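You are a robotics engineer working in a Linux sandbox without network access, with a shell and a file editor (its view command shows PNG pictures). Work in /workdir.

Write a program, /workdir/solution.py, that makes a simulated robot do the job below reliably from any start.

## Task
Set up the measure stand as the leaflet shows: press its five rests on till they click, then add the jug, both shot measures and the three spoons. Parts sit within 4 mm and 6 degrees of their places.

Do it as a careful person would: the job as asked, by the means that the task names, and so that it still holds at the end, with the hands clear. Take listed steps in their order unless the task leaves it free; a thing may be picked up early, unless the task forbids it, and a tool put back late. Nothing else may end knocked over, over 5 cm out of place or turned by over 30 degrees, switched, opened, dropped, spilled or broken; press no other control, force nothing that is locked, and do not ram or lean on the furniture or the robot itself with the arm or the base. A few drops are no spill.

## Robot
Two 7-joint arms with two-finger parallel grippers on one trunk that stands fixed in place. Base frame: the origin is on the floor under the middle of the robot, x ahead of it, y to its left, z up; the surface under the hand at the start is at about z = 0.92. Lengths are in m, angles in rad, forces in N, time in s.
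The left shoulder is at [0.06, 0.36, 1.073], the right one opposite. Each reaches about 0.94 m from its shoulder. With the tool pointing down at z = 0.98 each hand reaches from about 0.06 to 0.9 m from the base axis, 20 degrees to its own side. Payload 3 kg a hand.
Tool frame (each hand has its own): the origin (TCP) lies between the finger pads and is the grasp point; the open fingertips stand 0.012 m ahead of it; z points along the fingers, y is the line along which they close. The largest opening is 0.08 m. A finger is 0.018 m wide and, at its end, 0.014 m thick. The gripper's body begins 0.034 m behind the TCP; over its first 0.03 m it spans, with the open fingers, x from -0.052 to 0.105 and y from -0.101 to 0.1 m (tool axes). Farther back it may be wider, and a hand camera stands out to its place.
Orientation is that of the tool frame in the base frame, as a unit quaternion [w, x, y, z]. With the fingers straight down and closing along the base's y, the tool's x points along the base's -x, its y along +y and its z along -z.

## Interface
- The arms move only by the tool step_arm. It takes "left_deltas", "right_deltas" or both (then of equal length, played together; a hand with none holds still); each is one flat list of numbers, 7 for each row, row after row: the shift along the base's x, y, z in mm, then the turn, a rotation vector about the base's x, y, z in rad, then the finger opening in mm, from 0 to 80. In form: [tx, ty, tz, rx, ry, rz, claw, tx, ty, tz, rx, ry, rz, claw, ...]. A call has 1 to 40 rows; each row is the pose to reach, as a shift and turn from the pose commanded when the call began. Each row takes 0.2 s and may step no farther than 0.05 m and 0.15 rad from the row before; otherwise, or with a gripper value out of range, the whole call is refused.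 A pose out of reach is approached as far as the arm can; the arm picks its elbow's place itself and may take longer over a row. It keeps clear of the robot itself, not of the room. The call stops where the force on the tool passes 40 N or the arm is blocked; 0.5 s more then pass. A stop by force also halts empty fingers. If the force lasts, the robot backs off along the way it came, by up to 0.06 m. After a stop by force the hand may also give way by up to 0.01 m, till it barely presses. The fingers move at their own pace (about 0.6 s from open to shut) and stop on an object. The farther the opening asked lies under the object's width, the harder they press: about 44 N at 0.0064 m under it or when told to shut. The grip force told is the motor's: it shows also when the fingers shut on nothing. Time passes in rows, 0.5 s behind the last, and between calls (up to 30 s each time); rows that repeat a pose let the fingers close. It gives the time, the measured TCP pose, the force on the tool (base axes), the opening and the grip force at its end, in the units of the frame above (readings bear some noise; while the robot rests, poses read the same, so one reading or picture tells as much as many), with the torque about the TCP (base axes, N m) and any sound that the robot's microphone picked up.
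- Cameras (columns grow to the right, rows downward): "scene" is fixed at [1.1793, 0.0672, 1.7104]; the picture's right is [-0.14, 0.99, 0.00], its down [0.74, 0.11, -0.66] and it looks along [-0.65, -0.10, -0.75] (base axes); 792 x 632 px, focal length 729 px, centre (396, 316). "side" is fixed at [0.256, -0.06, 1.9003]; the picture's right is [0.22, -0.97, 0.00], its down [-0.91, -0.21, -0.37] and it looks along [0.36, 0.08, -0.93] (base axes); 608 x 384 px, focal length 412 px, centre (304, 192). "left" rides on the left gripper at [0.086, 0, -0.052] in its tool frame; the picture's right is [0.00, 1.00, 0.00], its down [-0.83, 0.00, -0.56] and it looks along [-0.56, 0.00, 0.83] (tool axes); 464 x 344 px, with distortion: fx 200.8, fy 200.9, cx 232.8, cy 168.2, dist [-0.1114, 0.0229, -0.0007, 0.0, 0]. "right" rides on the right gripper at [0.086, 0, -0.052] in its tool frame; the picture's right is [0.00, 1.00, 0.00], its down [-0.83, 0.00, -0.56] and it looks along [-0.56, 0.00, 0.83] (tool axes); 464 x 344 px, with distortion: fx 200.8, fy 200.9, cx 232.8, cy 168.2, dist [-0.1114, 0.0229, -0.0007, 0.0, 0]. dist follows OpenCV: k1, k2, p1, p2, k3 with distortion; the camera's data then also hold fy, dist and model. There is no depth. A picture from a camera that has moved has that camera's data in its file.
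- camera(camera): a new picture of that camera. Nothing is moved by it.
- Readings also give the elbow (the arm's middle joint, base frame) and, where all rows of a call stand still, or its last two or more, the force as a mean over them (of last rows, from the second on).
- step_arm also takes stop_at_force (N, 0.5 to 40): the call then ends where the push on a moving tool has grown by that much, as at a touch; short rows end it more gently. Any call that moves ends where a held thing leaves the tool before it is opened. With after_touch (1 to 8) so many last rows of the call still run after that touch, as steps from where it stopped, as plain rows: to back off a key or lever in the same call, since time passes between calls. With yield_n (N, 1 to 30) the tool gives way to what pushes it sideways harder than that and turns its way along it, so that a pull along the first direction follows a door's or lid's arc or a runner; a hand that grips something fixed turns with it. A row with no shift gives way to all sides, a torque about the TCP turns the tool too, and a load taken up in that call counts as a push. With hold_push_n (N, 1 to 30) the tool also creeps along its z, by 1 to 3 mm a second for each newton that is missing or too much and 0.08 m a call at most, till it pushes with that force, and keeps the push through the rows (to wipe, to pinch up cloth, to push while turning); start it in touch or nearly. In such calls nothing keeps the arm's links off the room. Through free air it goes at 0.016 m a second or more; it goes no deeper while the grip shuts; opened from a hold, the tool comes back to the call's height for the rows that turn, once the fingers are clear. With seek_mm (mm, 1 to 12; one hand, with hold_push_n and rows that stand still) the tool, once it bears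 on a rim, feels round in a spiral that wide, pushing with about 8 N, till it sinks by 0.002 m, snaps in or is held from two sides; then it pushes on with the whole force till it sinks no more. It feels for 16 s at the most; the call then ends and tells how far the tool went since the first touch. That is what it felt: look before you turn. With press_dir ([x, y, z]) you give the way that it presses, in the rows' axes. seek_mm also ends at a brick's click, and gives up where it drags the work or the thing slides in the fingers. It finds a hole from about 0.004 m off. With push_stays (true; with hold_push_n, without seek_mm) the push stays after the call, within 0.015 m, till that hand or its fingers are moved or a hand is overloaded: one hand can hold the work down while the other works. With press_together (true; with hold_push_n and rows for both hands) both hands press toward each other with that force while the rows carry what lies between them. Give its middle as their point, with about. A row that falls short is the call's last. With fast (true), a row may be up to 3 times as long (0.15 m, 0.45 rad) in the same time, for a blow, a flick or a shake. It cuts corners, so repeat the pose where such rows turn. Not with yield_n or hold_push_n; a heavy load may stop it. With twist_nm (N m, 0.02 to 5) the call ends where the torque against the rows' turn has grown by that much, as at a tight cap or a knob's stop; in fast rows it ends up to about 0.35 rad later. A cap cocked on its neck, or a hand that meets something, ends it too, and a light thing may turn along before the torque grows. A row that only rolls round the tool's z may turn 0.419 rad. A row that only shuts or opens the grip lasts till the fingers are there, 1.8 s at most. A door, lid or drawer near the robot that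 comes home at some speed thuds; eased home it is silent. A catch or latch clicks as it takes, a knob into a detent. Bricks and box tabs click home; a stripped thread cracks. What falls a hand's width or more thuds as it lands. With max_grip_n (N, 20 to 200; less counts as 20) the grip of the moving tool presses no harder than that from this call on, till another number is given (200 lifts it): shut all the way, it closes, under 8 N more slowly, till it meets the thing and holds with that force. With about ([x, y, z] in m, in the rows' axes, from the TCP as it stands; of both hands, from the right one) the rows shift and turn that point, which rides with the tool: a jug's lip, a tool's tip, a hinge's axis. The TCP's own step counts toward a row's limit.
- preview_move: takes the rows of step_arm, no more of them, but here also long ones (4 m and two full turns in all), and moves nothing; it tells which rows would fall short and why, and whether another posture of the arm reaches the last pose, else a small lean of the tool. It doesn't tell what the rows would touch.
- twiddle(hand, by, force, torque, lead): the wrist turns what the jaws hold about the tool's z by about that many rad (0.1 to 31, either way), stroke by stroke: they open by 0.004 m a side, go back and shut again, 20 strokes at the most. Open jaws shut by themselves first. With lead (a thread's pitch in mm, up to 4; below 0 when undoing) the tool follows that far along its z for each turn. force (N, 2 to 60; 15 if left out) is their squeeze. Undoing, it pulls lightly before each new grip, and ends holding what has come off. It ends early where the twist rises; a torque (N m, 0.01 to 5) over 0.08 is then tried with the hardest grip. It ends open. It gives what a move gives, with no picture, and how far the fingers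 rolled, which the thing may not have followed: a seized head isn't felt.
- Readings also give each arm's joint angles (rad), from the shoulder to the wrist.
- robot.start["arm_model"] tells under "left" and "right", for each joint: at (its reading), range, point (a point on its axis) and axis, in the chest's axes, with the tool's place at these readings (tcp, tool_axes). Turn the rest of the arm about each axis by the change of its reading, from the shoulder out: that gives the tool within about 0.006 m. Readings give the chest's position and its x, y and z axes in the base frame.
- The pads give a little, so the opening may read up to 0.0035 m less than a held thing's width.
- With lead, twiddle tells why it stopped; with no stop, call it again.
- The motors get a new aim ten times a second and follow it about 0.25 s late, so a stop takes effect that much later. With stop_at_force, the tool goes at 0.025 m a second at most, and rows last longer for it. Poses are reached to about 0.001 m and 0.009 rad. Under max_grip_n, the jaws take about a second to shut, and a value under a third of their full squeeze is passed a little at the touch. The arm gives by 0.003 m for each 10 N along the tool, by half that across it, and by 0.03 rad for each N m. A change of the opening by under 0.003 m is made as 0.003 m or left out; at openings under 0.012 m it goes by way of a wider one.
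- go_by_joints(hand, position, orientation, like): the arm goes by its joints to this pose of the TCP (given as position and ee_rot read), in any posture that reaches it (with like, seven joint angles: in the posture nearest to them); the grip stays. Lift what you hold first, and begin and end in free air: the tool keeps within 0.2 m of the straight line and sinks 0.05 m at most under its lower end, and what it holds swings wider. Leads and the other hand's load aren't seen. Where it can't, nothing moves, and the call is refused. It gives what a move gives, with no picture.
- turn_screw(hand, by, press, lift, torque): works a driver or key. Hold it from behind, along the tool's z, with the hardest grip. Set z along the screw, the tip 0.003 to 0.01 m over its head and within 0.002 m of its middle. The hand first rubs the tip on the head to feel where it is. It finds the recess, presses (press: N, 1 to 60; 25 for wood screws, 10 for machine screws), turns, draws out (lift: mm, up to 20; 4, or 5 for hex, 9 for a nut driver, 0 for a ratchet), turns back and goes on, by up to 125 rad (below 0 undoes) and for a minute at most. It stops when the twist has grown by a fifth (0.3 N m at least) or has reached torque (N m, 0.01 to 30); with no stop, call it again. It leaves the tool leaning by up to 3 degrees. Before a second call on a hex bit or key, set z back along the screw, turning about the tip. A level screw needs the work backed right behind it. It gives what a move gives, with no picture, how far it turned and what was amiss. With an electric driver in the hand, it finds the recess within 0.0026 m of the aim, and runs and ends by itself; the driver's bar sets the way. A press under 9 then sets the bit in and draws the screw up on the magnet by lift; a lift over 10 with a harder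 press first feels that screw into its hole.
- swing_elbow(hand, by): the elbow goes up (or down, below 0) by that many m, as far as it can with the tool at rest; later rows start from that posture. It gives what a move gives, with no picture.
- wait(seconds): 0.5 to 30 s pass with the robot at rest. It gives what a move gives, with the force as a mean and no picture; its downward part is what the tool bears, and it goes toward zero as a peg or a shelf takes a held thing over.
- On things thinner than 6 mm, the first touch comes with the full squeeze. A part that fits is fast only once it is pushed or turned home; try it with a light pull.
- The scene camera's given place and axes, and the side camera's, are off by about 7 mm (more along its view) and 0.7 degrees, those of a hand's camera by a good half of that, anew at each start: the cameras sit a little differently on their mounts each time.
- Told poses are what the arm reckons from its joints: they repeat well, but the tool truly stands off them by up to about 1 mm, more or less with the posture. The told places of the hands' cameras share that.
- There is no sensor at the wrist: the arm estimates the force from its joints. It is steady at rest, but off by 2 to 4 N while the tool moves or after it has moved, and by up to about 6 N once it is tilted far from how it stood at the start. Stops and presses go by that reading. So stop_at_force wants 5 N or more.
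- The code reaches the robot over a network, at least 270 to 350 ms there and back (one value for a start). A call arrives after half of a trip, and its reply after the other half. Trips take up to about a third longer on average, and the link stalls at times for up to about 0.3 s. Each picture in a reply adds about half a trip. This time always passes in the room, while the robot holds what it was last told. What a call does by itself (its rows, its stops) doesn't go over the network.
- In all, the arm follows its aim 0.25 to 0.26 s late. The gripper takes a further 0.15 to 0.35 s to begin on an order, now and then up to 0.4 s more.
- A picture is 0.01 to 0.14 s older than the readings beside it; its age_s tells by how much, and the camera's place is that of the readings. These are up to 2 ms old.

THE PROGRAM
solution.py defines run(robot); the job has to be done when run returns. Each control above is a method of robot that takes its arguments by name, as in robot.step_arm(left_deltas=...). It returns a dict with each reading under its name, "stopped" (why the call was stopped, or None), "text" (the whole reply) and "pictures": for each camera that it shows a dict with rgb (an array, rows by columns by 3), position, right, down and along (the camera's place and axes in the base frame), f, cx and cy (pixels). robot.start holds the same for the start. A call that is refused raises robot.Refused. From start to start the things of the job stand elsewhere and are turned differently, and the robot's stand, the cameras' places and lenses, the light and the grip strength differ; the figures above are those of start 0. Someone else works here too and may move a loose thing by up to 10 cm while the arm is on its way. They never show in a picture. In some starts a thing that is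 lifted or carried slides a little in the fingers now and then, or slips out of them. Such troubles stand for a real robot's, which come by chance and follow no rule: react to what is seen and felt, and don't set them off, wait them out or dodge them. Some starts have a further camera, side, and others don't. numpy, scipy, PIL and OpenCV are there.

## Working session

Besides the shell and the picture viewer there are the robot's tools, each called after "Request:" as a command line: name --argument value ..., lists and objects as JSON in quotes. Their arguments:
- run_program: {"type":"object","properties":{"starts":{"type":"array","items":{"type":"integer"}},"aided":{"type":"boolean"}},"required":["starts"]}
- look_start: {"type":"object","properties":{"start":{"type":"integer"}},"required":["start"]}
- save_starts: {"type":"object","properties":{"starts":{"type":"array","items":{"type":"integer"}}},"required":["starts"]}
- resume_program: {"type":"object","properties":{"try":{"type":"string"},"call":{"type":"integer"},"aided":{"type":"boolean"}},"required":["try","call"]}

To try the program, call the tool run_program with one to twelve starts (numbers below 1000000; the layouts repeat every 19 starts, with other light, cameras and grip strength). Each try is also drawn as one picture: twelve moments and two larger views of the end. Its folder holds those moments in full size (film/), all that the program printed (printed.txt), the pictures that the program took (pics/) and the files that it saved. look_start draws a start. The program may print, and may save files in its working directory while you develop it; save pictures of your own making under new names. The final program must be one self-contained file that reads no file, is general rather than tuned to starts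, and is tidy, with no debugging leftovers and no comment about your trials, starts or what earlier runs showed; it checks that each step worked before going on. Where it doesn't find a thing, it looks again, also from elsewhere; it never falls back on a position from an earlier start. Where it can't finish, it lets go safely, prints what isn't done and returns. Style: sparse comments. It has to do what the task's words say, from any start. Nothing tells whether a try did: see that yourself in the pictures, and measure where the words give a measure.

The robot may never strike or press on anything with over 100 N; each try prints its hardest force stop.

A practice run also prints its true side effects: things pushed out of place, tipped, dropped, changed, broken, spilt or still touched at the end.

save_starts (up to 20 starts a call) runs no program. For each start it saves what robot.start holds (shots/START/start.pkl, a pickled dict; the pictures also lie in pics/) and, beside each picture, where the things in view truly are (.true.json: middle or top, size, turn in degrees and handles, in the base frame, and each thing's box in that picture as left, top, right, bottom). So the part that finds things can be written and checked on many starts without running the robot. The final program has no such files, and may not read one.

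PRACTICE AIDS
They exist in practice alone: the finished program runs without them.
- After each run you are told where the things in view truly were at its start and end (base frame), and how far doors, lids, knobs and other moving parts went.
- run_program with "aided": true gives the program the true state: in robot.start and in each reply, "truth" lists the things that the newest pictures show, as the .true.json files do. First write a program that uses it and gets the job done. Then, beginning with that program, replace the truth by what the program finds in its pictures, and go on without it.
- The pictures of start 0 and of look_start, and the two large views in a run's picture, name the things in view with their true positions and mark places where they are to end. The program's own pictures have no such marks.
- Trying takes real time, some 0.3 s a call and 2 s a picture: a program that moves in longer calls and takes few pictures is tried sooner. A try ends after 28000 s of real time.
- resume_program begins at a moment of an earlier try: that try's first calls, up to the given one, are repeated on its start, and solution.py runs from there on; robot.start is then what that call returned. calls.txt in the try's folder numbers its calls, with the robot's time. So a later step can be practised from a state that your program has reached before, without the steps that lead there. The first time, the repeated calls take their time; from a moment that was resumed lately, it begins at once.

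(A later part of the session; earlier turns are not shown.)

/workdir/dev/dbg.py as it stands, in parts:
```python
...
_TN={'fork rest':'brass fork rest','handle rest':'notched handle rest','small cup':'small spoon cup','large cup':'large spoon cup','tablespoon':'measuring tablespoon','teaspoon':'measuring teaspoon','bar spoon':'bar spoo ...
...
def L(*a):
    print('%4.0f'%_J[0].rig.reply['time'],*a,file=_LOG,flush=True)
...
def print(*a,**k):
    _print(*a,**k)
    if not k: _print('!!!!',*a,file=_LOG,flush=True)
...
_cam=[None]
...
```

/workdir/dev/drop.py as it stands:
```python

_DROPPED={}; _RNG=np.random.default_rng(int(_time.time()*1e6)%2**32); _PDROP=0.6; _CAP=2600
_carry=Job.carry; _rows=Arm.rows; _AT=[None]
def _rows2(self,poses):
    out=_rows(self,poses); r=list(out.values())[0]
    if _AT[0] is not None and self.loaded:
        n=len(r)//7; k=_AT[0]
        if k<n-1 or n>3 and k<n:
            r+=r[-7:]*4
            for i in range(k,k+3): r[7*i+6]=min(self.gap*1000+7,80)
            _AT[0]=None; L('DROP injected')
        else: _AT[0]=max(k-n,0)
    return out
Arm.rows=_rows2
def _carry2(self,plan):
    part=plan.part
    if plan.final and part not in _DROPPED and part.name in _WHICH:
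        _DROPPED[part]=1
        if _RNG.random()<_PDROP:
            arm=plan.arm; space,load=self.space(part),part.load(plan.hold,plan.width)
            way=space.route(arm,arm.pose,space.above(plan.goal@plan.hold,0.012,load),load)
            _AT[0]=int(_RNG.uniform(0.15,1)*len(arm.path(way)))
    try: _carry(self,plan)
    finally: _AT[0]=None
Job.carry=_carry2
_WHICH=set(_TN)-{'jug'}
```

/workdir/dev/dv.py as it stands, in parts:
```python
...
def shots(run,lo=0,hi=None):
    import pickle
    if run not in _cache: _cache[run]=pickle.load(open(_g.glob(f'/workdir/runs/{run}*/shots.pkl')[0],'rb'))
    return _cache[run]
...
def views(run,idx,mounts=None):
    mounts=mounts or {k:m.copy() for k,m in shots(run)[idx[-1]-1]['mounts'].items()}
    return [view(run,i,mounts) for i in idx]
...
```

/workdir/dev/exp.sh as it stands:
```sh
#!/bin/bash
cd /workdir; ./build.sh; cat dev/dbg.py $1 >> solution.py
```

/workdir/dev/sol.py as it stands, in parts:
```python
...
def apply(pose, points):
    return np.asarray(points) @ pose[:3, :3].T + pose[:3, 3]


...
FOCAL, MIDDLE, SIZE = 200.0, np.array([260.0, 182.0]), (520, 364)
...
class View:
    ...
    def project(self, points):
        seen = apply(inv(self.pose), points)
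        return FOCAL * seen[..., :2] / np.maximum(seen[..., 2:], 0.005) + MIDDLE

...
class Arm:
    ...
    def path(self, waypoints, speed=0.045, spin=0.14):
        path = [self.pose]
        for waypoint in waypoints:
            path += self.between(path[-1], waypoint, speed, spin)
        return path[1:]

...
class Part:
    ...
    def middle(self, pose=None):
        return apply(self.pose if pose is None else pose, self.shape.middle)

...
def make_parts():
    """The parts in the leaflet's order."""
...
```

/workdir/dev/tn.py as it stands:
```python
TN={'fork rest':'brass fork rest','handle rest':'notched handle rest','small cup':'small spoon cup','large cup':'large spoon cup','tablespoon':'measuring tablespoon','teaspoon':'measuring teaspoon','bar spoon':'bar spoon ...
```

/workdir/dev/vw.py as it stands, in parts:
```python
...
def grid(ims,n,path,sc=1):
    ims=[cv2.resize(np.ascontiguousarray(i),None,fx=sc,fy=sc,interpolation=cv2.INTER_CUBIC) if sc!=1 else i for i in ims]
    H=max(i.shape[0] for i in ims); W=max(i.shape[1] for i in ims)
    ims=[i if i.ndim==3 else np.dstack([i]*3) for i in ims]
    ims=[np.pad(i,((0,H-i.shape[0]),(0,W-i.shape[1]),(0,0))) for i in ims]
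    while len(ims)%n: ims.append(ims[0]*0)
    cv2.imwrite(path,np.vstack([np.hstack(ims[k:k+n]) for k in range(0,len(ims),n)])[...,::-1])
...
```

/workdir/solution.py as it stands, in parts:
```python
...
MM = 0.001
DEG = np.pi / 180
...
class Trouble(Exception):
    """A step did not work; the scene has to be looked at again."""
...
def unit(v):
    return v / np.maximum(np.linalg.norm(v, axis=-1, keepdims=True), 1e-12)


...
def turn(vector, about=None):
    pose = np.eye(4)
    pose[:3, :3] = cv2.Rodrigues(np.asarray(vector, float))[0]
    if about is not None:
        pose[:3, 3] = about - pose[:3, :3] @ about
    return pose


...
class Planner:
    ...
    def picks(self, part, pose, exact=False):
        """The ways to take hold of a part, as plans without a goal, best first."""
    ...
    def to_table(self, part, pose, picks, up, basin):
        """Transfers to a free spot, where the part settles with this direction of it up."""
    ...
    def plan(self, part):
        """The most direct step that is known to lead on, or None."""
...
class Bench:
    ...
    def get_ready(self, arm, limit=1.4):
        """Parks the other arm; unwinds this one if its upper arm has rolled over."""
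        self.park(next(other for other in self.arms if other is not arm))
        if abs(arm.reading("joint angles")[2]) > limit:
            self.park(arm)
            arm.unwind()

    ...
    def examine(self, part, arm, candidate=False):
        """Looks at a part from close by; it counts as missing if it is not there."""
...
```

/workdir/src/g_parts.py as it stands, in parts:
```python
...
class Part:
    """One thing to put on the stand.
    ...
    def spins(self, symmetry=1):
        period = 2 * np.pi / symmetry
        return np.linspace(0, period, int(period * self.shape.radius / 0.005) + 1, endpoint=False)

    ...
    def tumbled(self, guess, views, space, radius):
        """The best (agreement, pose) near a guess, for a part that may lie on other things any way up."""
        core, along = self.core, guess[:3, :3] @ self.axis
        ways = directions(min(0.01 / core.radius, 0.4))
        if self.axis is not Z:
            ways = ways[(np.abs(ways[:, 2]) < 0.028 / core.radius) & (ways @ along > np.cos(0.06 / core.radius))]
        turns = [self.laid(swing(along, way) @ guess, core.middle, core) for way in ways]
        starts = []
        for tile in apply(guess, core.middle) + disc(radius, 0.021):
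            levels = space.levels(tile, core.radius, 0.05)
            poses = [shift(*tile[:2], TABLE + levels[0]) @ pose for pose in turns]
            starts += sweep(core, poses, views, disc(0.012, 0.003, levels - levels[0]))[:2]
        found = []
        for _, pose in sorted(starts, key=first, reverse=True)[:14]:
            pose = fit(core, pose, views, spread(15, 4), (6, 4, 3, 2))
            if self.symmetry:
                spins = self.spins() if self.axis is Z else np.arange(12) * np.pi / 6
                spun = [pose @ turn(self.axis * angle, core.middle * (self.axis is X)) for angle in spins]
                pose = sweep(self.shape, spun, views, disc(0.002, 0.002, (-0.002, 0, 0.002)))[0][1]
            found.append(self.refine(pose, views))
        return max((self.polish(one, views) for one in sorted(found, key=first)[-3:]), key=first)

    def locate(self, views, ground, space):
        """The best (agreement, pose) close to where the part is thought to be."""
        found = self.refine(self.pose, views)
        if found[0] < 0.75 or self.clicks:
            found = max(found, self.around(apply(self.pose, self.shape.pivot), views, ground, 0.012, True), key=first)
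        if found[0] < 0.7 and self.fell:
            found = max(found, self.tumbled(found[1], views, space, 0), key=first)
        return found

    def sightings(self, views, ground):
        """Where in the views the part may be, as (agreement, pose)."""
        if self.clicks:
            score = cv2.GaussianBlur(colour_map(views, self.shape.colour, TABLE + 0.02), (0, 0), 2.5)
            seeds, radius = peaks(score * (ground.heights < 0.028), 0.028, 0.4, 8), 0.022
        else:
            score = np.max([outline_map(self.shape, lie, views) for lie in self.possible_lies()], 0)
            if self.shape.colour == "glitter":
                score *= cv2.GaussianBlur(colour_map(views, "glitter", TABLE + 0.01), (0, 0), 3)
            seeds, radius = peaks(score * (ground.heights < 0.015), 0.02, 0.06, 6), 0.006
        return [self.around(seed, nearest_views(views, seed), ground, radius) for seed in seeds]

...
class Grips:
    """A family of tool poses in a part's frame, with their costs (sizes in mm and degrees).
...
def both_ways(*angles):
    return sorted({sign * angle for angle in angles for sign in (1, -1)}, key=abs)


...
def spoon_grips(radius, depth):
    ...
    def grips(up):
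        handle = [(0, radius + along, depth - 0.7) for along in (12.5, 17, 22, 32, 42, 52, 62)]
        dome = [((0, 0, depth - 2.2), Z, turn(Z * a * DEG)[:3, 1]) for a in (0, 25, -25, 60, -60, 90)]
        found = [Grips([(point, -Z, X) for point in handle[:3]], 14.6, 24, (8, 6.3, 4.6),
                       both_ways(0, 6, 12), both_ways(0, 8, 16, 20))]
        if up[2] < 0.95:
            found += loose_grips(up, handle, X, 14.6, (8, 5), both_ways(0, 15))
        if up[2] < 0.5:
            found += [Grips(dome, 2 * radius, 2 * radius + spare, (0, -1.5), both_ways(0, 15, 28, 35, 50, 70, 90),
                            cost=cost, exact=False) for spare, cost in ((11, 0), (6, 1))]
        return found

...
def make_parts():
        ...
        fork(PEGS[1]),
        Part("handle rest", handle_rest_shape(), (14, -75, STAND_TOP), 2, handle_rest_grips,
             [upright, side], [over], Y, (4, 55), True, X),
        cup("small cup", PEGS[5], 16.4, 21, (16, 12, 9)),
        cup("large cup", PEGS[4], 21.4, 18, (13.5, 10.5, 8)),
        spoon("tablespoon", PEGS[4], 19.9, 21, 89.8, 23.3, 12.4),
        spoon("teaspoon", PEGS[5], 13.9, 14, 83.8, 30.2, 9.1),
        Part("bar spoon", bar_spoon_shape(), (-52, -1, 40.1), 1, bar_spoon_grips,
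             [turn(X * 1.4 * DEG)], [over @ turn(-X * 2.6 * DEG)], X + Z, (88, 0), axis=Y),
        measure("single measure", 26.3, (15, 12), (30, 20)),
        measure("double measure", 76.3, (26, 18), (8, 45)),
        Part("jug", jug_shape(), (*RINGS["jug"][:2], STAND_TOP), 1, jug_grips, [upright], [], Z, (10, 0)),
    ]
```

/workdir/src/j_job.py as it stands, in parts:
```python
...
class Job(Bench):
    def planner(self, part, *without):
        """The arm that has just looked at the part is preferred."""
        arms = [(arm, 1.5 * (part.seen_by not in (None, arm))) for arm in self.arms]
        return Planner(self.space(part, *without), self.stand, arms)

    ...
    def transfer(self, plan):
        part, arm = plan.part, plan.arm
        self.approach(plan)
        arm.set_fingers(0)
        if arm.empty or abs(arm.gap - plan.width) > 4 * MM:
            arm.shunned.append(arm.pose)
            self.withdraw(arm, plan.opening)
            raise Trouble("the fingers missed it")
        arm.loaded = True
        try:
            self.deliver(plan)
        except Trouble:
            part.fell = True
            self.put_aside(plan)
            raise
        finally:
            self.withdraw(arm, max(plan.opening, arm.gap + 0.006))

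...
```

View /workdir/v/a.png

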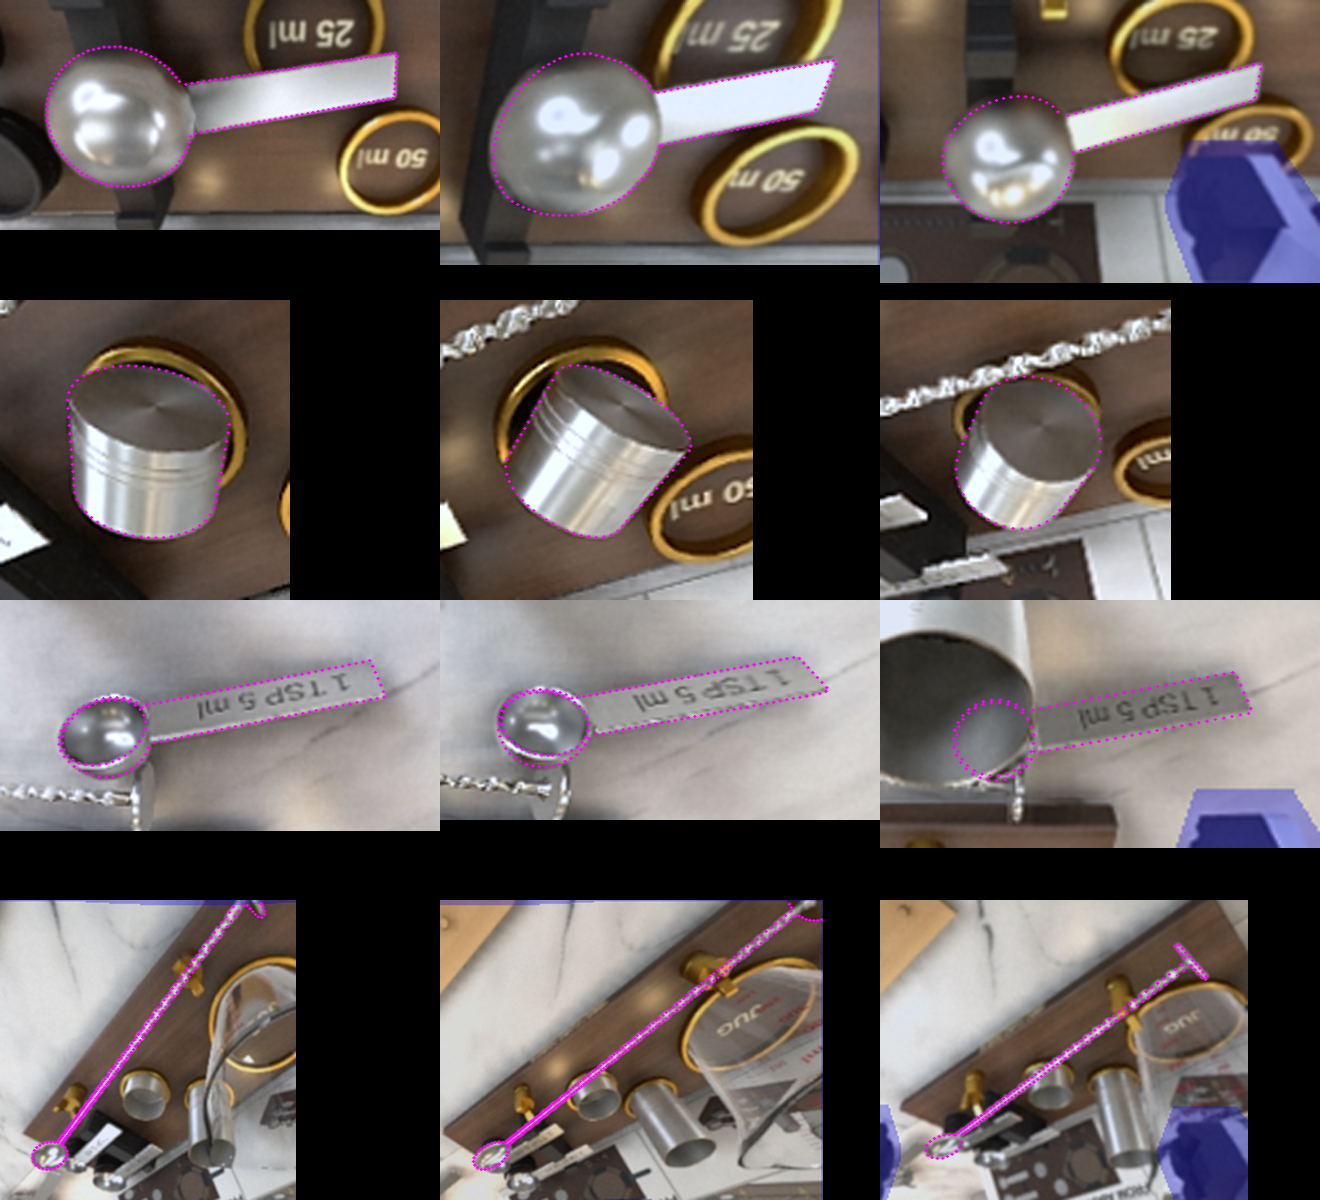

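```bash
cd /workdir && cat > /tmp/v1.py <<'EOF'
import sys; sys.path.insert(0,'/workdir/dev')
from t_tum import *
ims=[]
def crop(v,c,r=0.03,size=280):
    uv=v.project(np.array(c)); R=int(FOCAL*r/np.linalg.norm(np.array(c)-v.pose[:3,3])*1.15)
    im=cv2.getRectSubPix((np.clip(v.rgb*0.85,0,1)*255).astype('uint8'),(2*R,2*R),tuple(uv))
    return cv2.resize(im,(size,size),interpolation=cv2.INTER_CUBIC)
for run in ('013_start40','013_start43'):
  S=shots(run)
  for k,r,n in ((8,.028,3),(9,.05,3),(3,.028,1),(4,.03,1),(7,.03,2)):
    P=make_parts()[k]
    idx=[i+1 for i,s in enumerate(S) if s['tag']=='examine:'+P.name][:n]
    for v in views(run,idx):
        pose=S[idx[-1]]['parts'][k][0]
        ims.append(crop(v,P.middle(pose) if k!=7 else apply(pose,[0,-.116,0]),r))
grid(ims,5,'/workdir/v/a.png',1)
EOF
python3 /tmp/v1.py; grep -h "missed" runs/013*/log.txt | sort | uniq -c
```

```text
(no output)
```

View /workdir/v/a.png

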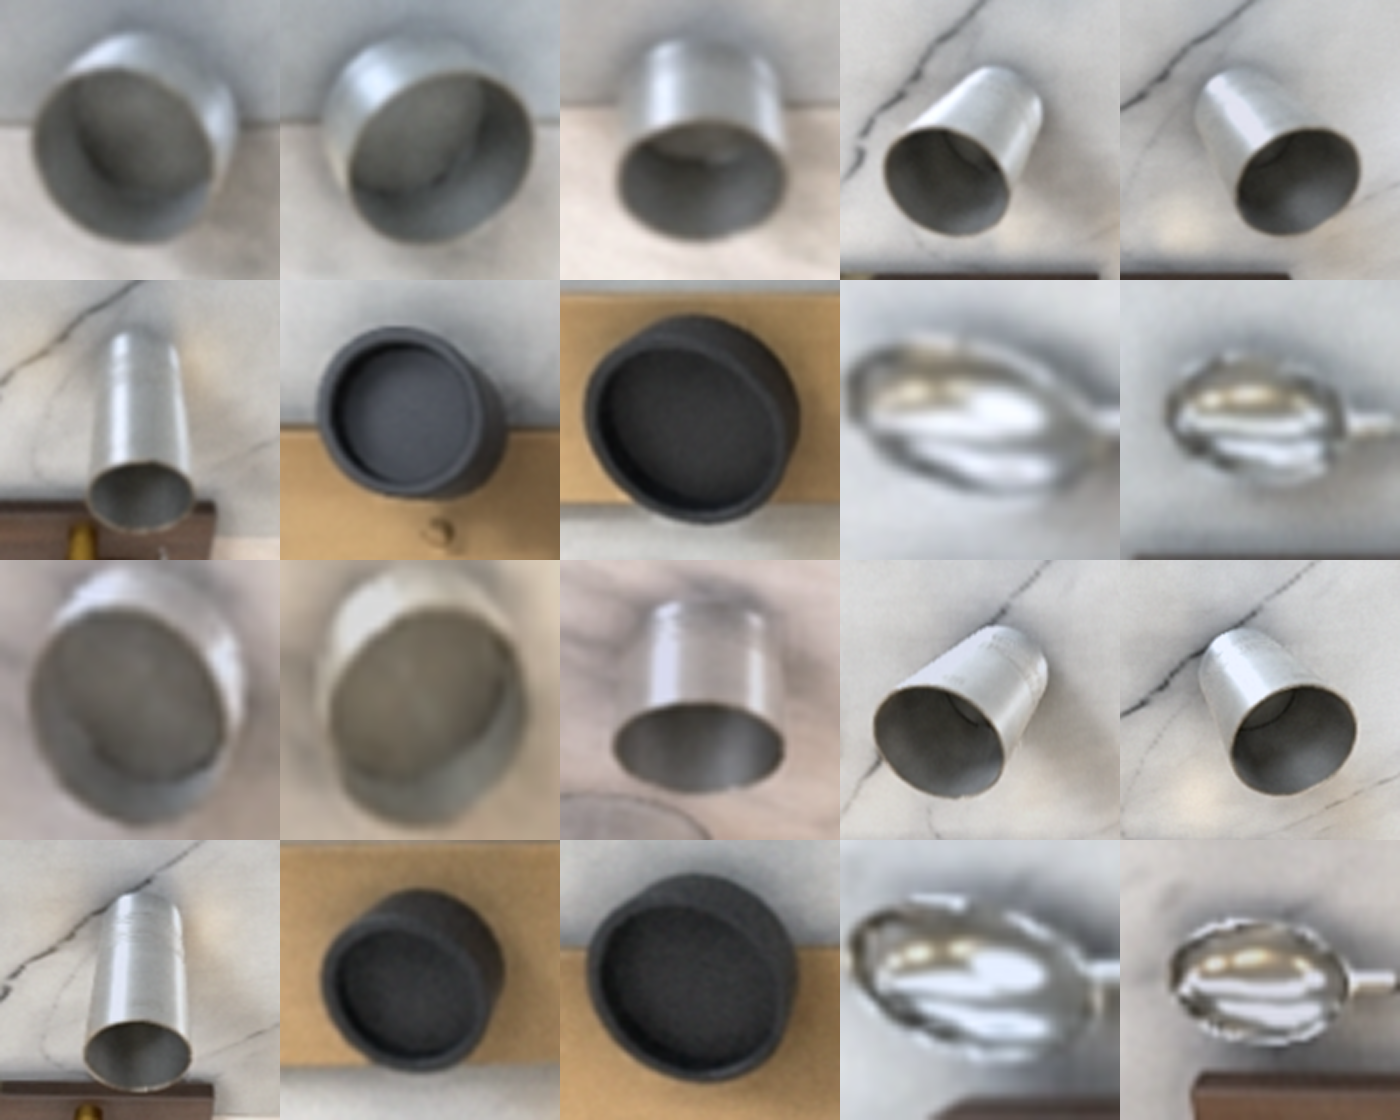

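```bash
cd /workdir && python3 - <<'EOF'
p='src/g_parts.py'; s=open(p).read()
s=s.replace('''        if up[2] < 0.5:
            found += [Grips(dome''','''        if abs(up[0]) > 0.4:
            top = unit(up * (X + Z))
            found.append(Grips([(point, -top, np.cross(Y, top)) for point in handle], 1.4, 24, (4, 1), both_ways(0, 15), exact=False))
        if up[2] < 0.5:
            found += [Grips(dome''')
s=s.replace('''            found = max(found, self.tumbled(found[1], views, space, 0), key=first)
        return found
''','''            found = max(found, self.tumbled(found[1], views, space, 0), key=first)
        if self.fell and not self.symmetry and self.wrong_end_up(found[1], views):
            return found[0], found[1] @ turn(X * np.pi, self.shape.middle)
        return found

    def wrong_end_up(self, pose, views):
        """Which end of a round part is open shows only while it stands on one of them."""
        if abs(pose[2, 2]) < 0.8:
            return pose[:3, 2] @ self.pose[:3, 2] < 0
        return self.looks_open(pose, views) != (pose[2, 2] > 0)

    def looks_open(self, pose, views):
        return True
''')
s=s.replace("spins = self.spins() if self.axis is Z else np.arange(12) * np.pi / 6","spins = {2: self.spins(), 1: np.array([0, 0.5, -0.5]), 0: np.arange(12) * np.pi / 6}[self.axis.argmax()]")
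s=s.replace("[turn(X * 1.4 * DEG)], [over @ turn(-X * 2.6 * DEG)], X + Z","[turn(X * 1.4 * DEG)], [], X + Z")
open(p,'w').write(s)
p='src/j_job.py'; s=open(p).read()
s=s.replace("if arm.empty or abs(arm.gap - plan.width) > 4 * MM:","if arm.empty or not plan.width - 4 * MM < arm.gap < max(plan.width + 4 * MM, plan.opening - 9 * MM):")
open(p,'w').write(s)
EOF
cat > dev/flip.py <<'EOF'

def _tr(part):
    c=[t for t in _cam[0] if t['name']==_TN[part.name]]
    return min(c,key=lambda t:np.linalg.norm(part.middle()-t['centre'])) if c else None
def _lo(self,pose,views):
    t=_tr(self); L('  SENSE',self.name,'#%d'%len(_SHOTS),t and t['tilt']); return t is None or t['tilt']<90
Part.looks_open=_lo
_ts=Job.take_stock
def _flips(job):
    _ts(job)
    if _RNG.random()>0.4: L('MODE drop'); return
    global _PDROP; _PDROP=0; L('MODE flip')
    for k in [(8,3),(9,4),(8,4),(3,9)][_RNG.integers(4)]:
        part=job.parts[k]
        try:
            for up,basin in ((X,part.basins[1]),(-Z,part.basins[0])):
                for _ in range(3):
                    pl=job.planner(part); plan=pl.to_table(part,part.pose,pl.picks(part,part.pose),up,basin)
                    if not plan: raise Trouble('no flip plan')
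                    if part.seen_by is plan[0].arm: break
                    job.examine(part,plan[0].arm)
                job.get_ready(plan[0].arm); job.transfer(plan[0]); part.fell=True
            job.examine(part,plan[0].arm)
        except Exception as e: L('FLIP failed',repr(e))
    bar=job.parts[7]; place=bar.place; bar.place=place@turn(Y*20*DEG); tr=Job.transfer
    def _t(self,plan):
        tr(self,plan)
        if plan.part is bar and plan.final: bar.place=place; Job.transfer=tr
    Job.transfer=_t
Job.take_stock=_flips
EOF
dev/exp.sh "dev/drop.py dev/flip.py"; python3 -c "
import runpy; d=runpy.run_path('solution.py'); print('ok')"; rm -f log.txt
```

```text
ok
```

Request:
run_program --starts '[48,49,50,51,52,53,54,55,56,57,58,59]' --aided true

```text
start 48: the program ran to its end; ended at 1604 s after 919 calls; force stops 0; side effects: none; picture: runs/015_start48/film.png
truly, at the start (base frame, m): walnut measure stand middle [0.636, -0.098, 0.931], turned -90.0 degrees; measuring jug middle [0.611, 0.405, 0.974], turned -141.0 degrees; double shot measure middle [0.464, -0.018, 0.958], turned -105.0 degrees; single shot measure middle [0.735, 0.159, 0.933], turned 86.0 degrees; measuring tablespoon middle [0.642, 0.184, 0.925], turned -57.0 degrees; measuring teaspoon middle [0.502, 0.143, 0.923], turned -80.0 degrees; bar spoon middle [0.534, -0.157, 0.932], turned -92.0 degrees; brass fork rest middle [0.476, -0.081, 0.936], turned -136.0 degrees; brass fork rest middle [0.462, -0.135, 0.947], turned -90.0 degrees; large spoon cup middle [0.462, -0.19, 0.937], turned -90.0 degrees; small spoon cup middle [0.462, -0.273, 0.939], turned -76.0 degrees; notched handle rest middle [0.489, -0.367, 0.935], turned 0.0 degrees; narrow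 parts board middle [0.462, -0.225, 0.926], turned -90.0 degrees; cocktail strainer middle [0.644, -0.388, 0.927], turned -82.0 degrees; ice tongs middle [0.508, -0.515, 0.931], turned -87.0 degrees; shaker lid middle [0.835, -0.415, 1.07], turned -90.0 degrees
truly, at the end (base frame, m): walnut measure stand middle [0.637, -0.097, 0.931], turned -90.0 degrees; measuring jug middle [0.611, 0.405, 0.974], turned -141.0 degrees; double shot measure middle [0.464, -0.018, 0.958], turned -105.0 degrees; single shot measure middle [0.663, -0.008, 0.947], turned 92.0 degrees; measuring tablespoon middle [0.676, -0.197, 0.954], turned -90.0 degrees; measuring teaspoon middle [0.628, -0.197, 0.957], turned -90.0 degrees; bar spoon middle [0.584, -0.1, 0.963], turned -90.0 degrees; brass fork rest middle [0.584, -0.008, 0.953], turned 90.0 degrees; brass fork rest middle [0.585, -0.158, 0.953], turned -89.0 degrees; large spoon cup middle [0.674, -0.232, 0.943], turned -104.0 degrees; small spoon cup middle [0.627, -0.233, 0.945], turned -123.0 degrees; notched handle rest middle [0.65, -0.172, 0.951], turned -90.0 degrees; ice tongs middle [0.508, -0.515, 0.931], turned -87.0 degrees; lemon half middle [0.535, 0.677, 0.932], turned 50.0 degrees; lemon half middle [0.565, 0.626, 0.932], turned -90.0 degrees; side plate middle [0.565, 0.66, 0.93], turned -90.0 degrees
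truly, parts that move: syrup pump slides from 0 (shut) to 20 (open) mm: -0 at the start, -0 to -0 on the way, -0 at the end
The fork rest: it slipped out of the fingers
The fork rest: it is not where it was
The large cup: it slipped out of the fingers
The bar spoon: it slipped out of the fingers
The single measure: it slipped out of the fingers
The single measure: there is no room to take hold of it
The single measure: there is no room to take hold of it
The single measure: there is no room to take hold of it
The single measure: there is no room to take hold of it
The single measure: there is no room to take hold of it
The single measure: there is no room to take hold of it
The single measure: there is no room to take hold of it
The single measure: there is no room to take hold of it
The single measure: there is no room to take hold of it
The single measure: there is no room to take hold of it
The single measure: there is no room to take hold of it
The single measure: the fingers missed it
The single measure: there is no room to take hold of it
The single measure: there is no room to take hold of it
The single measure: there is no room to take hold of it
The single measure: there is no room to take hold of it
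The single measure: there is no room to take hold of it
The single measure: there is no room to take hold of it
The single measure: there is no room to take hold of it
The single measure: there is no room to take hold of it
The single measure: there is no room to take hold of it
The single measure: there is no room to take hold of it
The single measure: there is no room to take hold of it
The single measure: there is no room to take hold of it
The single measure: there is no room to take hold of it
The single measure: there is no room to take hold of it
The single measure: there is no room to take hold of it
The single measure: there is no room to take hold of it
The single measure: there is no room to take hold of it
Stopped: the single measure will not go in its place
Not done: single measure, double measure, jug

start 49: the program ran to its end; ended at 2114 s after 1027 calls; force stops 0; side effects: none; picture: runs/015_start49/film.png
truly, at the start (base frame, m): walnut measure stand middle [0.736, -0.098, 0.931], turned -90.0 degrees; measuring jug middle [0.76, 0.426, 0.974], turned -18.0 degrees; double shot measure middle [0.566, 0.004, 0.958], turned -101.0 degrees; single shot measure middle [0.835, 0.251, 0.933], turned 31.0 degrees; measuring tablespoon middle [0.759, 0.129, 0.925], turned -74.0 degrees; measuring teaspoon middle [0.676, 0.176, 0.923], turned -95.0 degrees; bar spoon middle [0.635, -0.095, 0.932], turned -95.0 degrees; brass fork rest middle [0.53, -0.302, 0.928], turned 135.0 degrees; brass fork rest middle [0.529, -0.126, 0.928], turned -170.0 degrees; large spoon cup middle [0.566, -0.192, 0.937], turned -90.0 degrees; small spoon cup middle [0.566, -0.252, 0.939], turned -90.0 degrees; notched handle rest middle [0.567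, -0.332, 0.945], turned 0.0 degrees; narrow parts board middle [0.566, -0.227, 0.926], turned -90.0 degrees; ice tongs middle [0.608, -0.515, 0.931], turned -87.0 degrees; vodka bottle cap middle [0.962, 0.175, 1.196], turned -82.0 degrees; apple liqueur bottle cap middle [0.956, 0.295, 1.161], turned -94.0 degrees
truly, at the end (base frame, m): walnut measure stand middle [0.736, -0.098, 0.931], turned -90.0 degrees; measuring jug middle [0.76, 0.426, 0.974], turned -18.0 degrees; double shot measure middle [0.566, 0.004, 0.958], turned -101.0 degrees; single shot measure middle [0.835, 0.251, 0.933], turned 31.0 degrees; measuring tablespoon middle [0.759, 0.129, 0.925], turned -74.0 degrees; measuring teaspoon middle [0.676, 0.176, 0.923], turned -95.0 degrees; bar spoon middle [0.635, -0.095, 0.932], turned -95.0 degrees; brass fork rest middle [0.684, -0.008, 0.953], turned -90.0 degrees; brass fork rest middle [0.684, -0.158, 0.953], turned -89.0 degrees; large spoon cup middle [0.773, -0.233, 0.943], turned -129.0 degrees; small spoon cup middle [0.726, -0.233, 0.945], turned -156.0 degrees; notched handle rest middle [0.749, -0.173, 0.951], turned -90.0 degrees; ice tongs middle [0.608, -0.515, 0.931], turned -87.0 degrees; lemon half middle [0.635, 0.677, 0.932], turned 50.0 degrees; lemon half middle [0.665, 0.625, 0.932], turned -90.0 degrees; side plate middle [0.665, 0.66, 0.93], turned -90.0 degrees
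truly, parts that move: syrup pump slides from 0 (shut) to 20 (open) mm: -0 at the start, -0 to -0 on the way, -0 at the end
The fork rest: it slid in the fingers
The fork rest: the fingers met something on the way down
The fork rest: the fingers met something on the way down
Stopped: the tablespoon will not go in its place
Not done: tablespoon, teaspoon, bar spoon, single measure, double measure, jug

start 50: the program ran to its end; ended at 1946 s after 1140 calls; force stops 0; side effects: none; picture: runs/015_start50/film.png
truly, at the start (base frame, m): walnut measure stand middle [0.686, -0.048, 0.931], turned -90.0 degrees; measuring jug middle [0.668, 0.35, 0.974], turned 113.0 degrees; double shot measure middle [0.516, 0.024, 0.958], turned -93.0 degrees; single shot measure middle [0.712, 0.208, 0.933], turned -167.0 degrees; measuring tablespoon middle [0.647, 0.178, 0.925], turned -87.0 degrees; measuring teaspoon middle [0.516, 0.162, 0.923], turned -47.0 degrees; bar spoon middle [0.584, -0.076, 0.932], turned -89.0 degrees; brass fork rest middle [0.509, -0.041, 0.947], turned -92.0 degrees; brass fork rest middle [0.535, -0.311, 0.928], turned -11.0 degrees; large spoon cup middle [0.505, -0.141, 0.937], turned -92.0 degrees; small spoon cup middle [0.503, -0.201, 0.939], turned -92.0 degrees; notched handle rest middle [0.501, -0.281, 0.945], turned -2.0 degrees; narrow parts board middle [0.504, -0.176, 0.926], turned -92.0 degrees; ice tongs middle [0.558, -0.465, 0.931], turned -87.0 degrees; cocktail strainer middle [0.694, -0.338, 0.927], turned -82.0 degrees; vodka bottle cap middle [0.912, 0.225, 1.196], turned -82.0 degrees
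truly, at the end (base frame, m): walnut measure stand middle [0.685, -0.046, 0.931], turned -90.0 degrees; measuring jug middle [0.668, 0.35, 0.974], turned 113.0 degrees; double shot measure middle [0.516, 0.024, 0.958], turned -93.0 degrees; single shot measure middle [0.712, 0.208, 0.933], turned -167.0 degrees; measuring tablespoon middle [0.722, -0.146, 0.954], turned -90.0 degrees; measuring teaspoon middle [0.533, 0.111, 0.923], turned -65.0 degrees; bar spoon middle [0.366, 0.111, 0.932], turned -89.0 degrees; brass fork rest middle [0.633, -0.106, 0.953], turned -89.0 degrees; brass fork rest middle [0.633, 0.044, 0.953], turned -91.0 degrees; large spoon cup middle [0.722, -0.181, 0.943], turned -151.0 degrees; small spoon cup middle [0.675, -0.181, 0.945], turned -162.0 degrees; notched handle rest middle [0.699, -0.121, 0.951], turned 90.0 degrees; ice tongs middle [0.558, -0.465, 0.931], turned -87.0 degrees; mixing glass middle [0.635, -0.68, 0.985], turned -90.0 degrees
The fork rest: the fingers met something on the way down
The fork rest: it slipped out of the fingers
The fork rest: it slipped out of the fingers
The handle rest: it slipped out of the fingers
The small cup: it slipped out of the fingers
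The teaspoon: it slipped out of the fingers
The teaspoon: there is no room to take hold of it
The teaspoon: there is no room to take hold of it
The teaspoon: there is no room to take hold of it
The teaspoon: the fingers missed it
The teaspoon: there is no room to take hold of it
The teaspoon: the fingers missed it
The teaspoon: the fingers missed it
The teaspoon: the fingers missed it
The teaspoon: there is no room to take hold of it
The teaspoon: there is no room to take hold of it
The teaspoon: the fingers missed it
The teaspoon: there is no room to take hold of it
The teaspoon: there is no room to take hold of it
The teaspoon: there is no room to take hold of it
The teaspoon: there is no room to take hold of it
The teaspoon: there is no room to take hold of it
The teaspoon: there is no room to take hold of it
The teaspoon: the fingers missed it
The teaspoon: there is no room to take hold of it
The teaspoon: there is no room to take hold of it
The teaspoon: there is no room to take hold of it
The teaspoon: there is no room to take hold of it
The teaspoon: there is no room to take hold of it
The teaspoon: there is no room to take hold of it
The teaspoon: there is no room to take hold of it
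The teaspoon: there is no room to take hold of it
The teaspoon: there is no room to take hold of it
The teaspoon: the fingers missed it
The teaspoon: there is no room to take hold of it
Stopped: the teaspoon will not go in its place
Not done: teaspoon, bar spoon, single measure, double measure, jug

start 51: the program ran to its end; ended at 2303 s after 1266 calls; force stops 6, the hardest at 67 N; side effects: none; picture: runs/015_start51/film.png
truly, at the start (base frame, m): walnut measure stand middle [0.686, -0.048, 0.931], turned -90.0 degrees; measuring jug middle [0.537, 0.364, 0.974], turned -33.0 degrees; double shot measure middle [0.511, 0.058, 0.958], turned -72.0 degrees; single shot measure middle [0.742, 0.274, 0.933], turned 56.0 degrees; measuring tablespoon middle [0.623, 0.179, 0.925], turned -81.0 degrees; measuring teaspoon middle [0.5, 0.187, 0.923], turned -73.0 degrees; bar spoon middle [0.596, -0.062, 0.932], turned -92.0 degrees; brass fork rest middle [0.52, -0.003, 0.928], turned -32.0 degrees; brass fork rest middle [0.524, -0.091, 0.936], turned 46.0 degrees; large spoon cup middle [0.506, -0.144, 0.937], turned -91.0 degrees; small spoon cup middle [0.506, -0.204, 0.939], turned -91.0 degrees; notched handle rest middle [0.505, -0.284, 0.945], turned -1.0 degrees; narrow parts board middle [0.506, -0.179, 0.926], turned -91.0 degrees; ice tongs middle [0.558, -0.465, 0.931], turned -87.0 degrees; cocktail strainer middle [0.694, -0.338, 0.927], turned -82.0 degrees; vodka bottle cap middle [0.912, 0.225, 1.196], turned -82.0 degrees
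truly, at the end (base frame, m): walnut measure stand middle [0.684, -0.056, 0.931], turned -89.0 degrees; measuring jug middle [0.698, 0.071, 0.988], turned -87.0 degrees; double shot measure middle [0.723, -0.031, 0.972], turned -159.0 degrees; single shot measure middle [0.677, -0.068, 0.947], turned 73.0 degrees; measuring tablespoon middle [0.723, -0.153, 0.954], turned -89.0 degrees; measuring teaspoon middle [0.676, -0.154, 0.957], turned -90.0 degrees; bar spoon middle [0.632, -0.057, 0.963], turned -89.0 degrees; brass fork rest middle [0.63, 0.034, 0.953], turned 91.0 degrees; brass fork rest middle [0.632, -0.116, 0.953], turned 91.0 degrees; large spoon cup middle [0.722, -0.19, 0.943], turned -14.0 degrees; small spoon cup middle [0.675, -0.191, 0.945], turned -132.0 degrees; notched handle rest middle [0.698, -0.131, 0.951], turned -89.0 degrees; ice tongs middle [0.558, -0.465, 0.931], turned -87.0 degrees; mixing glass middle [0.635, -0.68, 0.985], turned -90.0 degrees; lemon half middle [0.615, 0.676, 0.932], turned -90.0 degrees; lemon half middle [0.585, 0.727, 0.932], turned 50.0 degrees
truly, parts that move: syrup pump slides from 0 (shut) to 20 (open) mm: -0 at the start, -0 to -0 on the way, -0 at the end
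The fork rest: it is not where it was
The fork rest: it slipped out of the fingers
The fork rest: it slipped out of the fingers
The small cup: it slipped out of the fingers
The large cup: it slipped out of the fingers
The large cup: it did not click
The large cup: it did not click
The large cup: it did not click
The bar spoon: it slipped out of the fingers
The double measure: it slipped out of the fingers
The stand is set up.

start 52: the program ran to its end; ended at 1579 s after 932 calls; force stops 0; side effects: none; picture: runs/015_start52/film.png
truly, at the start (base frame, m): walnut measure stand middle [0.636, 0.052, 0.931], turned -90.0 degrees; measuring jug middle [0.525, 0.552, 0.974], turned 35.0 degrees; double shot measure middle [0.468, 0.149, 0.958], turned -77.0 degrees; single shot measure middle [0.772, 0.313, 0.933], turned -88.0 degrees; measuring tablespoon middle [0.663, 0.333, 0.925], turned -50.0 degrees; measuring teaspoon middle [0.521, 0.319, 0.923], turned -114.0 degrees; bar spoon middle [0.54, 0.039, 0.932], turned -95.0 degrees; brass fork rest middle [0.51, 0.097, 0.928], turned -151.0 degrees; brass fork rest middle [0.403, 0.139, 0.928], turned 0.0 degrees; large spoon cup middle [0.496, -0.141, 0.935], turned -19.0 degrees; small spoon cup middle [0.43, -0.145, 0.936], turned 99.0 degrees; notched handle rest middle [0.459, -0.245, 0.931], turned -88.0 degrees; cocktail strainer middle [0.644, -0.239, 0.927], turned -82.0 degrees; shaker lid middle [0.835, -0.265, 1.07], turned -90.0 degrees; narrow parts board middle [0.462, -0.075, 0.926], turned -90.0 degrees; vodka bottle cap middle [0.862, 0.325, 1.196], turned -82.0 degrees
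truly, at the end (base frame, m): walnut measure stand middle [0.636, 0.052, 0.931], turned -90.0 degrees; measuring jug middle [0.525, 0.552, 0.974], turned 35.0 degrees; double shot measure middle [0.296, 0.033, 0.958], turned -77.0 degrees; single shot measure middle [0.772, 0.313, 0.933], turned -88.0 degrees; measuring tablespoon middle [0.663, 0.333, 0.925], turned -50.0 degrees; measuring teaspoon middle [0.435, 0.231, 0.923], turned -119.0 degrees; bar spoon middle [0.316, 0.25, 0.932], turned -95.0 degrees; brass fork rest middle [0.536, 0.112, 0.928], turned -141.0 degrees; brass fork rest middle [0.509, 0.105, 0.929], turned -126.0 degrees; large spoon cup middle [0.496, -0.141, 0.935], turned -19.0 degrees; small spoon cup middle [0.43, -0.145, 0.936], turned 99.0 degrees; notched handle rest middle [0.459, -0.245, 0.931], turned -88.0 degrees; mixing glass middle [0.585, -0.58, 0.985], turned -90.0 degrees; ice tongs middle [0.508, -0.365, 0.931], turned -87.0 degrees; lemon half middle [0.565, 0.775, 0.932], turned -90.0 degrees; lemon half middle [0.535, 0.827, 0.932], turned 50.0 degrees
truly, parts that move: syrup pump slides from 0 (shut) to 20 (open) mm: -0 at the start, -0 to -0 on the way, -0 at the end
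The fork rest: it slipped out of the fingers
The fork rest: it slid in the fingers
The fork rest: it slid in the fingers
Stopped: the fork rest will not go in its place
Not done: fork rest, fork rest, handle rest, small cup, large cup, tablespoon, teaspoon, bar spoon, single measure, double measure, jug

start 53: the program ran to its end; ended at 1131 s after 672 calls; force stops 0; side effects: none; picture: runs/015_start53/film.png
truly, at the start (base frame, m): walnut measure stand middle [0.686, -0.098, 0.931], turned -90.0 degrees; measuring jug middle [0.752, 0.289, 0.974], turned 3.0 degrees; double shot measure middle [0.505, 0.016, 0.958], turned -119.0 degrees; single shot measure middle [0.708, 0.17, 0.933], turned -127.0 degrees; measuring tablespoon middle [0.645, 0.137, 0.925], turned -91.0 degrees; measuring teaspoon middle [0.582, 0.165, 0.923], turned -85.0 degrees; bar spoon middle [0.593, -0.124, 0.932], turned -93.0 degrees; brass fork rest middle [0.512, -0.09, 0.947], turned -90.0 degrees; brass fork rest middle [0.512, -0.135, 0.947], turned -90.0 degrees; large spoon cup middle [0.498, -0.328, 0.937], turned -79.0 degrees; small spoon cup middle [0.512, -0.25, 0.939], turned -90.0 degrees; notched handle rest middle [0.481, -0.383, 0.933], turned -151.0 degrees; narrow parts board middle [0.512, -0.225, 0.926], turned -90.0 degrees; vodka bottle cap middle [0.912, 0.175, 1.196], turned -82.0 degrees; apple liqueur bottle cap middle [0.906, 0.295, 1.161], turned -94.0 degrees; vodka bottle middle [0.912, 0.175, 1.061], turned -82.0 degrees
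truly, at the end (base frame, m): walnut measure stand middle [0.682, -0.096, 0.931], turned -90.0 degrees; measuring jug middle [0.697, 0.032, 0.988], turned -90.0 degrees; double shot measure middle [0.722, -0.071, 0.972], turned -20.0 degrees; single shot measure middle [0.674, -0.108, 0.947], turned 163.0 degrees; measuring tablespoon middle [0.721, -0.195, 0.954], turned -90.0 degrees; measuring teaspoon middle [0.673, -0.194, 0.957], turned -91.0 degrees; bar spoon middle [0.631, -0.095, 0.963], turned -90.0 degrees; brass fork rest middle [0.631, -0.005, 0.953], turned -90.0 degrees; brass fork rest middle [0.63, -0.155, 0.953], turned -90.0 degrees; large spoon cup middle [0.719, -0.231, 0.943], turned -113.0 degrees; small spoon cup middle [0.672, -0.231, 0.945], turned -153.0 degrees; notched handle rest middle [0.695, -0.171, 0.951], turned 90.0 degrees; ice tongs middle [0.558, -0.515, 0.931], turned -87.0 degrees; side plate middle [0.615, 0.66, 0.93], turned -90.0 degrees; mixing glass middle [0.635, -0.73, 0.985], turned -90.0 degrees; lemon half middle [0.645, 0.677, 0.932], turned -20.0 degrees
truly, parts that move: syrup pump slides from 0 (shut) to 20 (open) mm: -0 at the start, -0 to -0 on the way, -0 at the end
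The stand is set up.

start 54: the program ran to its end; ended at 1180 s after 718 calls; force stops 0; side effects: none; picture: runs/015_start54/film.png
truly, at the start (base frame, m): walnut measure stand middle [0.686, 0.002, 0.931], turned -90.0 degrees; measuring jug middle [0.669, 0.468, 0.974], turned 34.0 degrees; double shot measure middle [0.507, 0.091, 0.958], turned -93.0 degrees; single shot measure middle [0.75, 0.332, 0.933], turned -162.0 degrees; measuring tablespoon middle [0.67, 0.28, 0.925], turned -69.0 degrees; measuring teaspoon middle [0.567, 0.213, 0.923], turned -69.0 degrees; bar spoon middle [0.579, -0.002, 0.932], turned -88.0 degrees; brass fork rest middle [0.512, 0.01, 0.947], turned -90.0 degrees; brass fork rest middle [0.512, -0.035, 0.947], turned -90.0 degrees; large spoon cup middle [0.512, -0.09, 0.937], turned -90.0 degrees; small spoon cup middle [0.512, -0.15, 0.939], turned -90.0 degrees; notched handle rest middle [0.479, -0.215, 0.934], turned 180.0 degrees; shaker lid middle [0.885, -0.315, 1.07], turned -90.0 degrees; cocktail strainer middle [0.694, -0.288, 0.927], turned -82.0 degrees; narrow parts board middle [0.512, -0.125, 0.926], turned -90.0 degrees; cocktail shaker middle [0.885, -0.315, 0.988], turned -90.0 degrees
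truly, at the end (base frame, m): walnut measure stand middle [0.687, 0.002, 0.931], turned -89.0 degrees; measuring jug middle [0.669, 0.468, 0.974], turned 34.0 degrees; double shot measure middle [0.507, 0.091, 0.958], turned -93.0 degrees; single shot measure middle [0.75, 0.332, 0.933], turned -162.0 degrees; measuring tablespoon middle [0.67, 0.28, 0.925], turned -69.0 degrees; measuring teaspoon middle [0.567, 0.213, 0.923], turned -69.0 degrees; bar spoon middle [0.326, 0.06, 0.932], turned -88.0 degrees; brass fork rest middle [0.634, 0.091, 0.953], turned -90.0 degrees; brass fork rest middle [0.636, -0.059, 0.953], turned -89.0 degrees; large spoon cup middle [0.512, -0.09, 0.937], turned -90.0 degrees; small spoon cup middle [0.513, -0.15, 0.939], turned -90.0 degrees; notched handle rest middle [0.371, -0.203, 0.937], turned 175.0 degrees; narrow parts board middle [0.512, -0.125, 0.926], turned -90.0 degrees; ice tongs middle [0.558, -0.415, 0.931], turned -87.0 degrees; cocktail strainer middle [0.694, -0.288, 0.927], turned -82.0 degrees; mixing glass middle [0.635, -0.63, 0.985], turned -90.0 degrees
truly, parts that move: syrup pump slides from 0 (shut) to 20 (open) mm: -0 at the start, -0 to -0 on the way, -0 at the end
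that way
The handle rest: the left arm cannot go that way
The handle rest: the left arm cannot go that way
The handle rest: the left arm cannot go that way
On the way to a viewpoint: the left arm fell short
On the way to a viewpoint: the left arm fell short
On the way to a viewpoint: the left arm fell short
The handle rest: the left arm cannot go that way
The handle rest: it slipped out of the fingers
The handle rest: the left arm cannot go that way
The handle rest: the left arm cannot go that way
The handle rest: the left arm cannot go that way
The handle rest: the left arm cannot go that way
The handle rest: the left arm fell short
The handle rest: the left arm fell short
The handle rest: the left arm fell short
The handle rest: the left arm fell short
The handle rest: the left arm fell short
The handle rest: the left arm fell short
The handle rest: the left arm fell short
The handle rest: the left arm fell short
The handle rest: the left arm fell short
The handle rest: the left arm fell short
The handle rest: the left arm fell short
The handle rest: the left arm fell short
The handle rest: the left arm fell short
The handle rest: the left arm fell short
The handle rest: the left arm fell short
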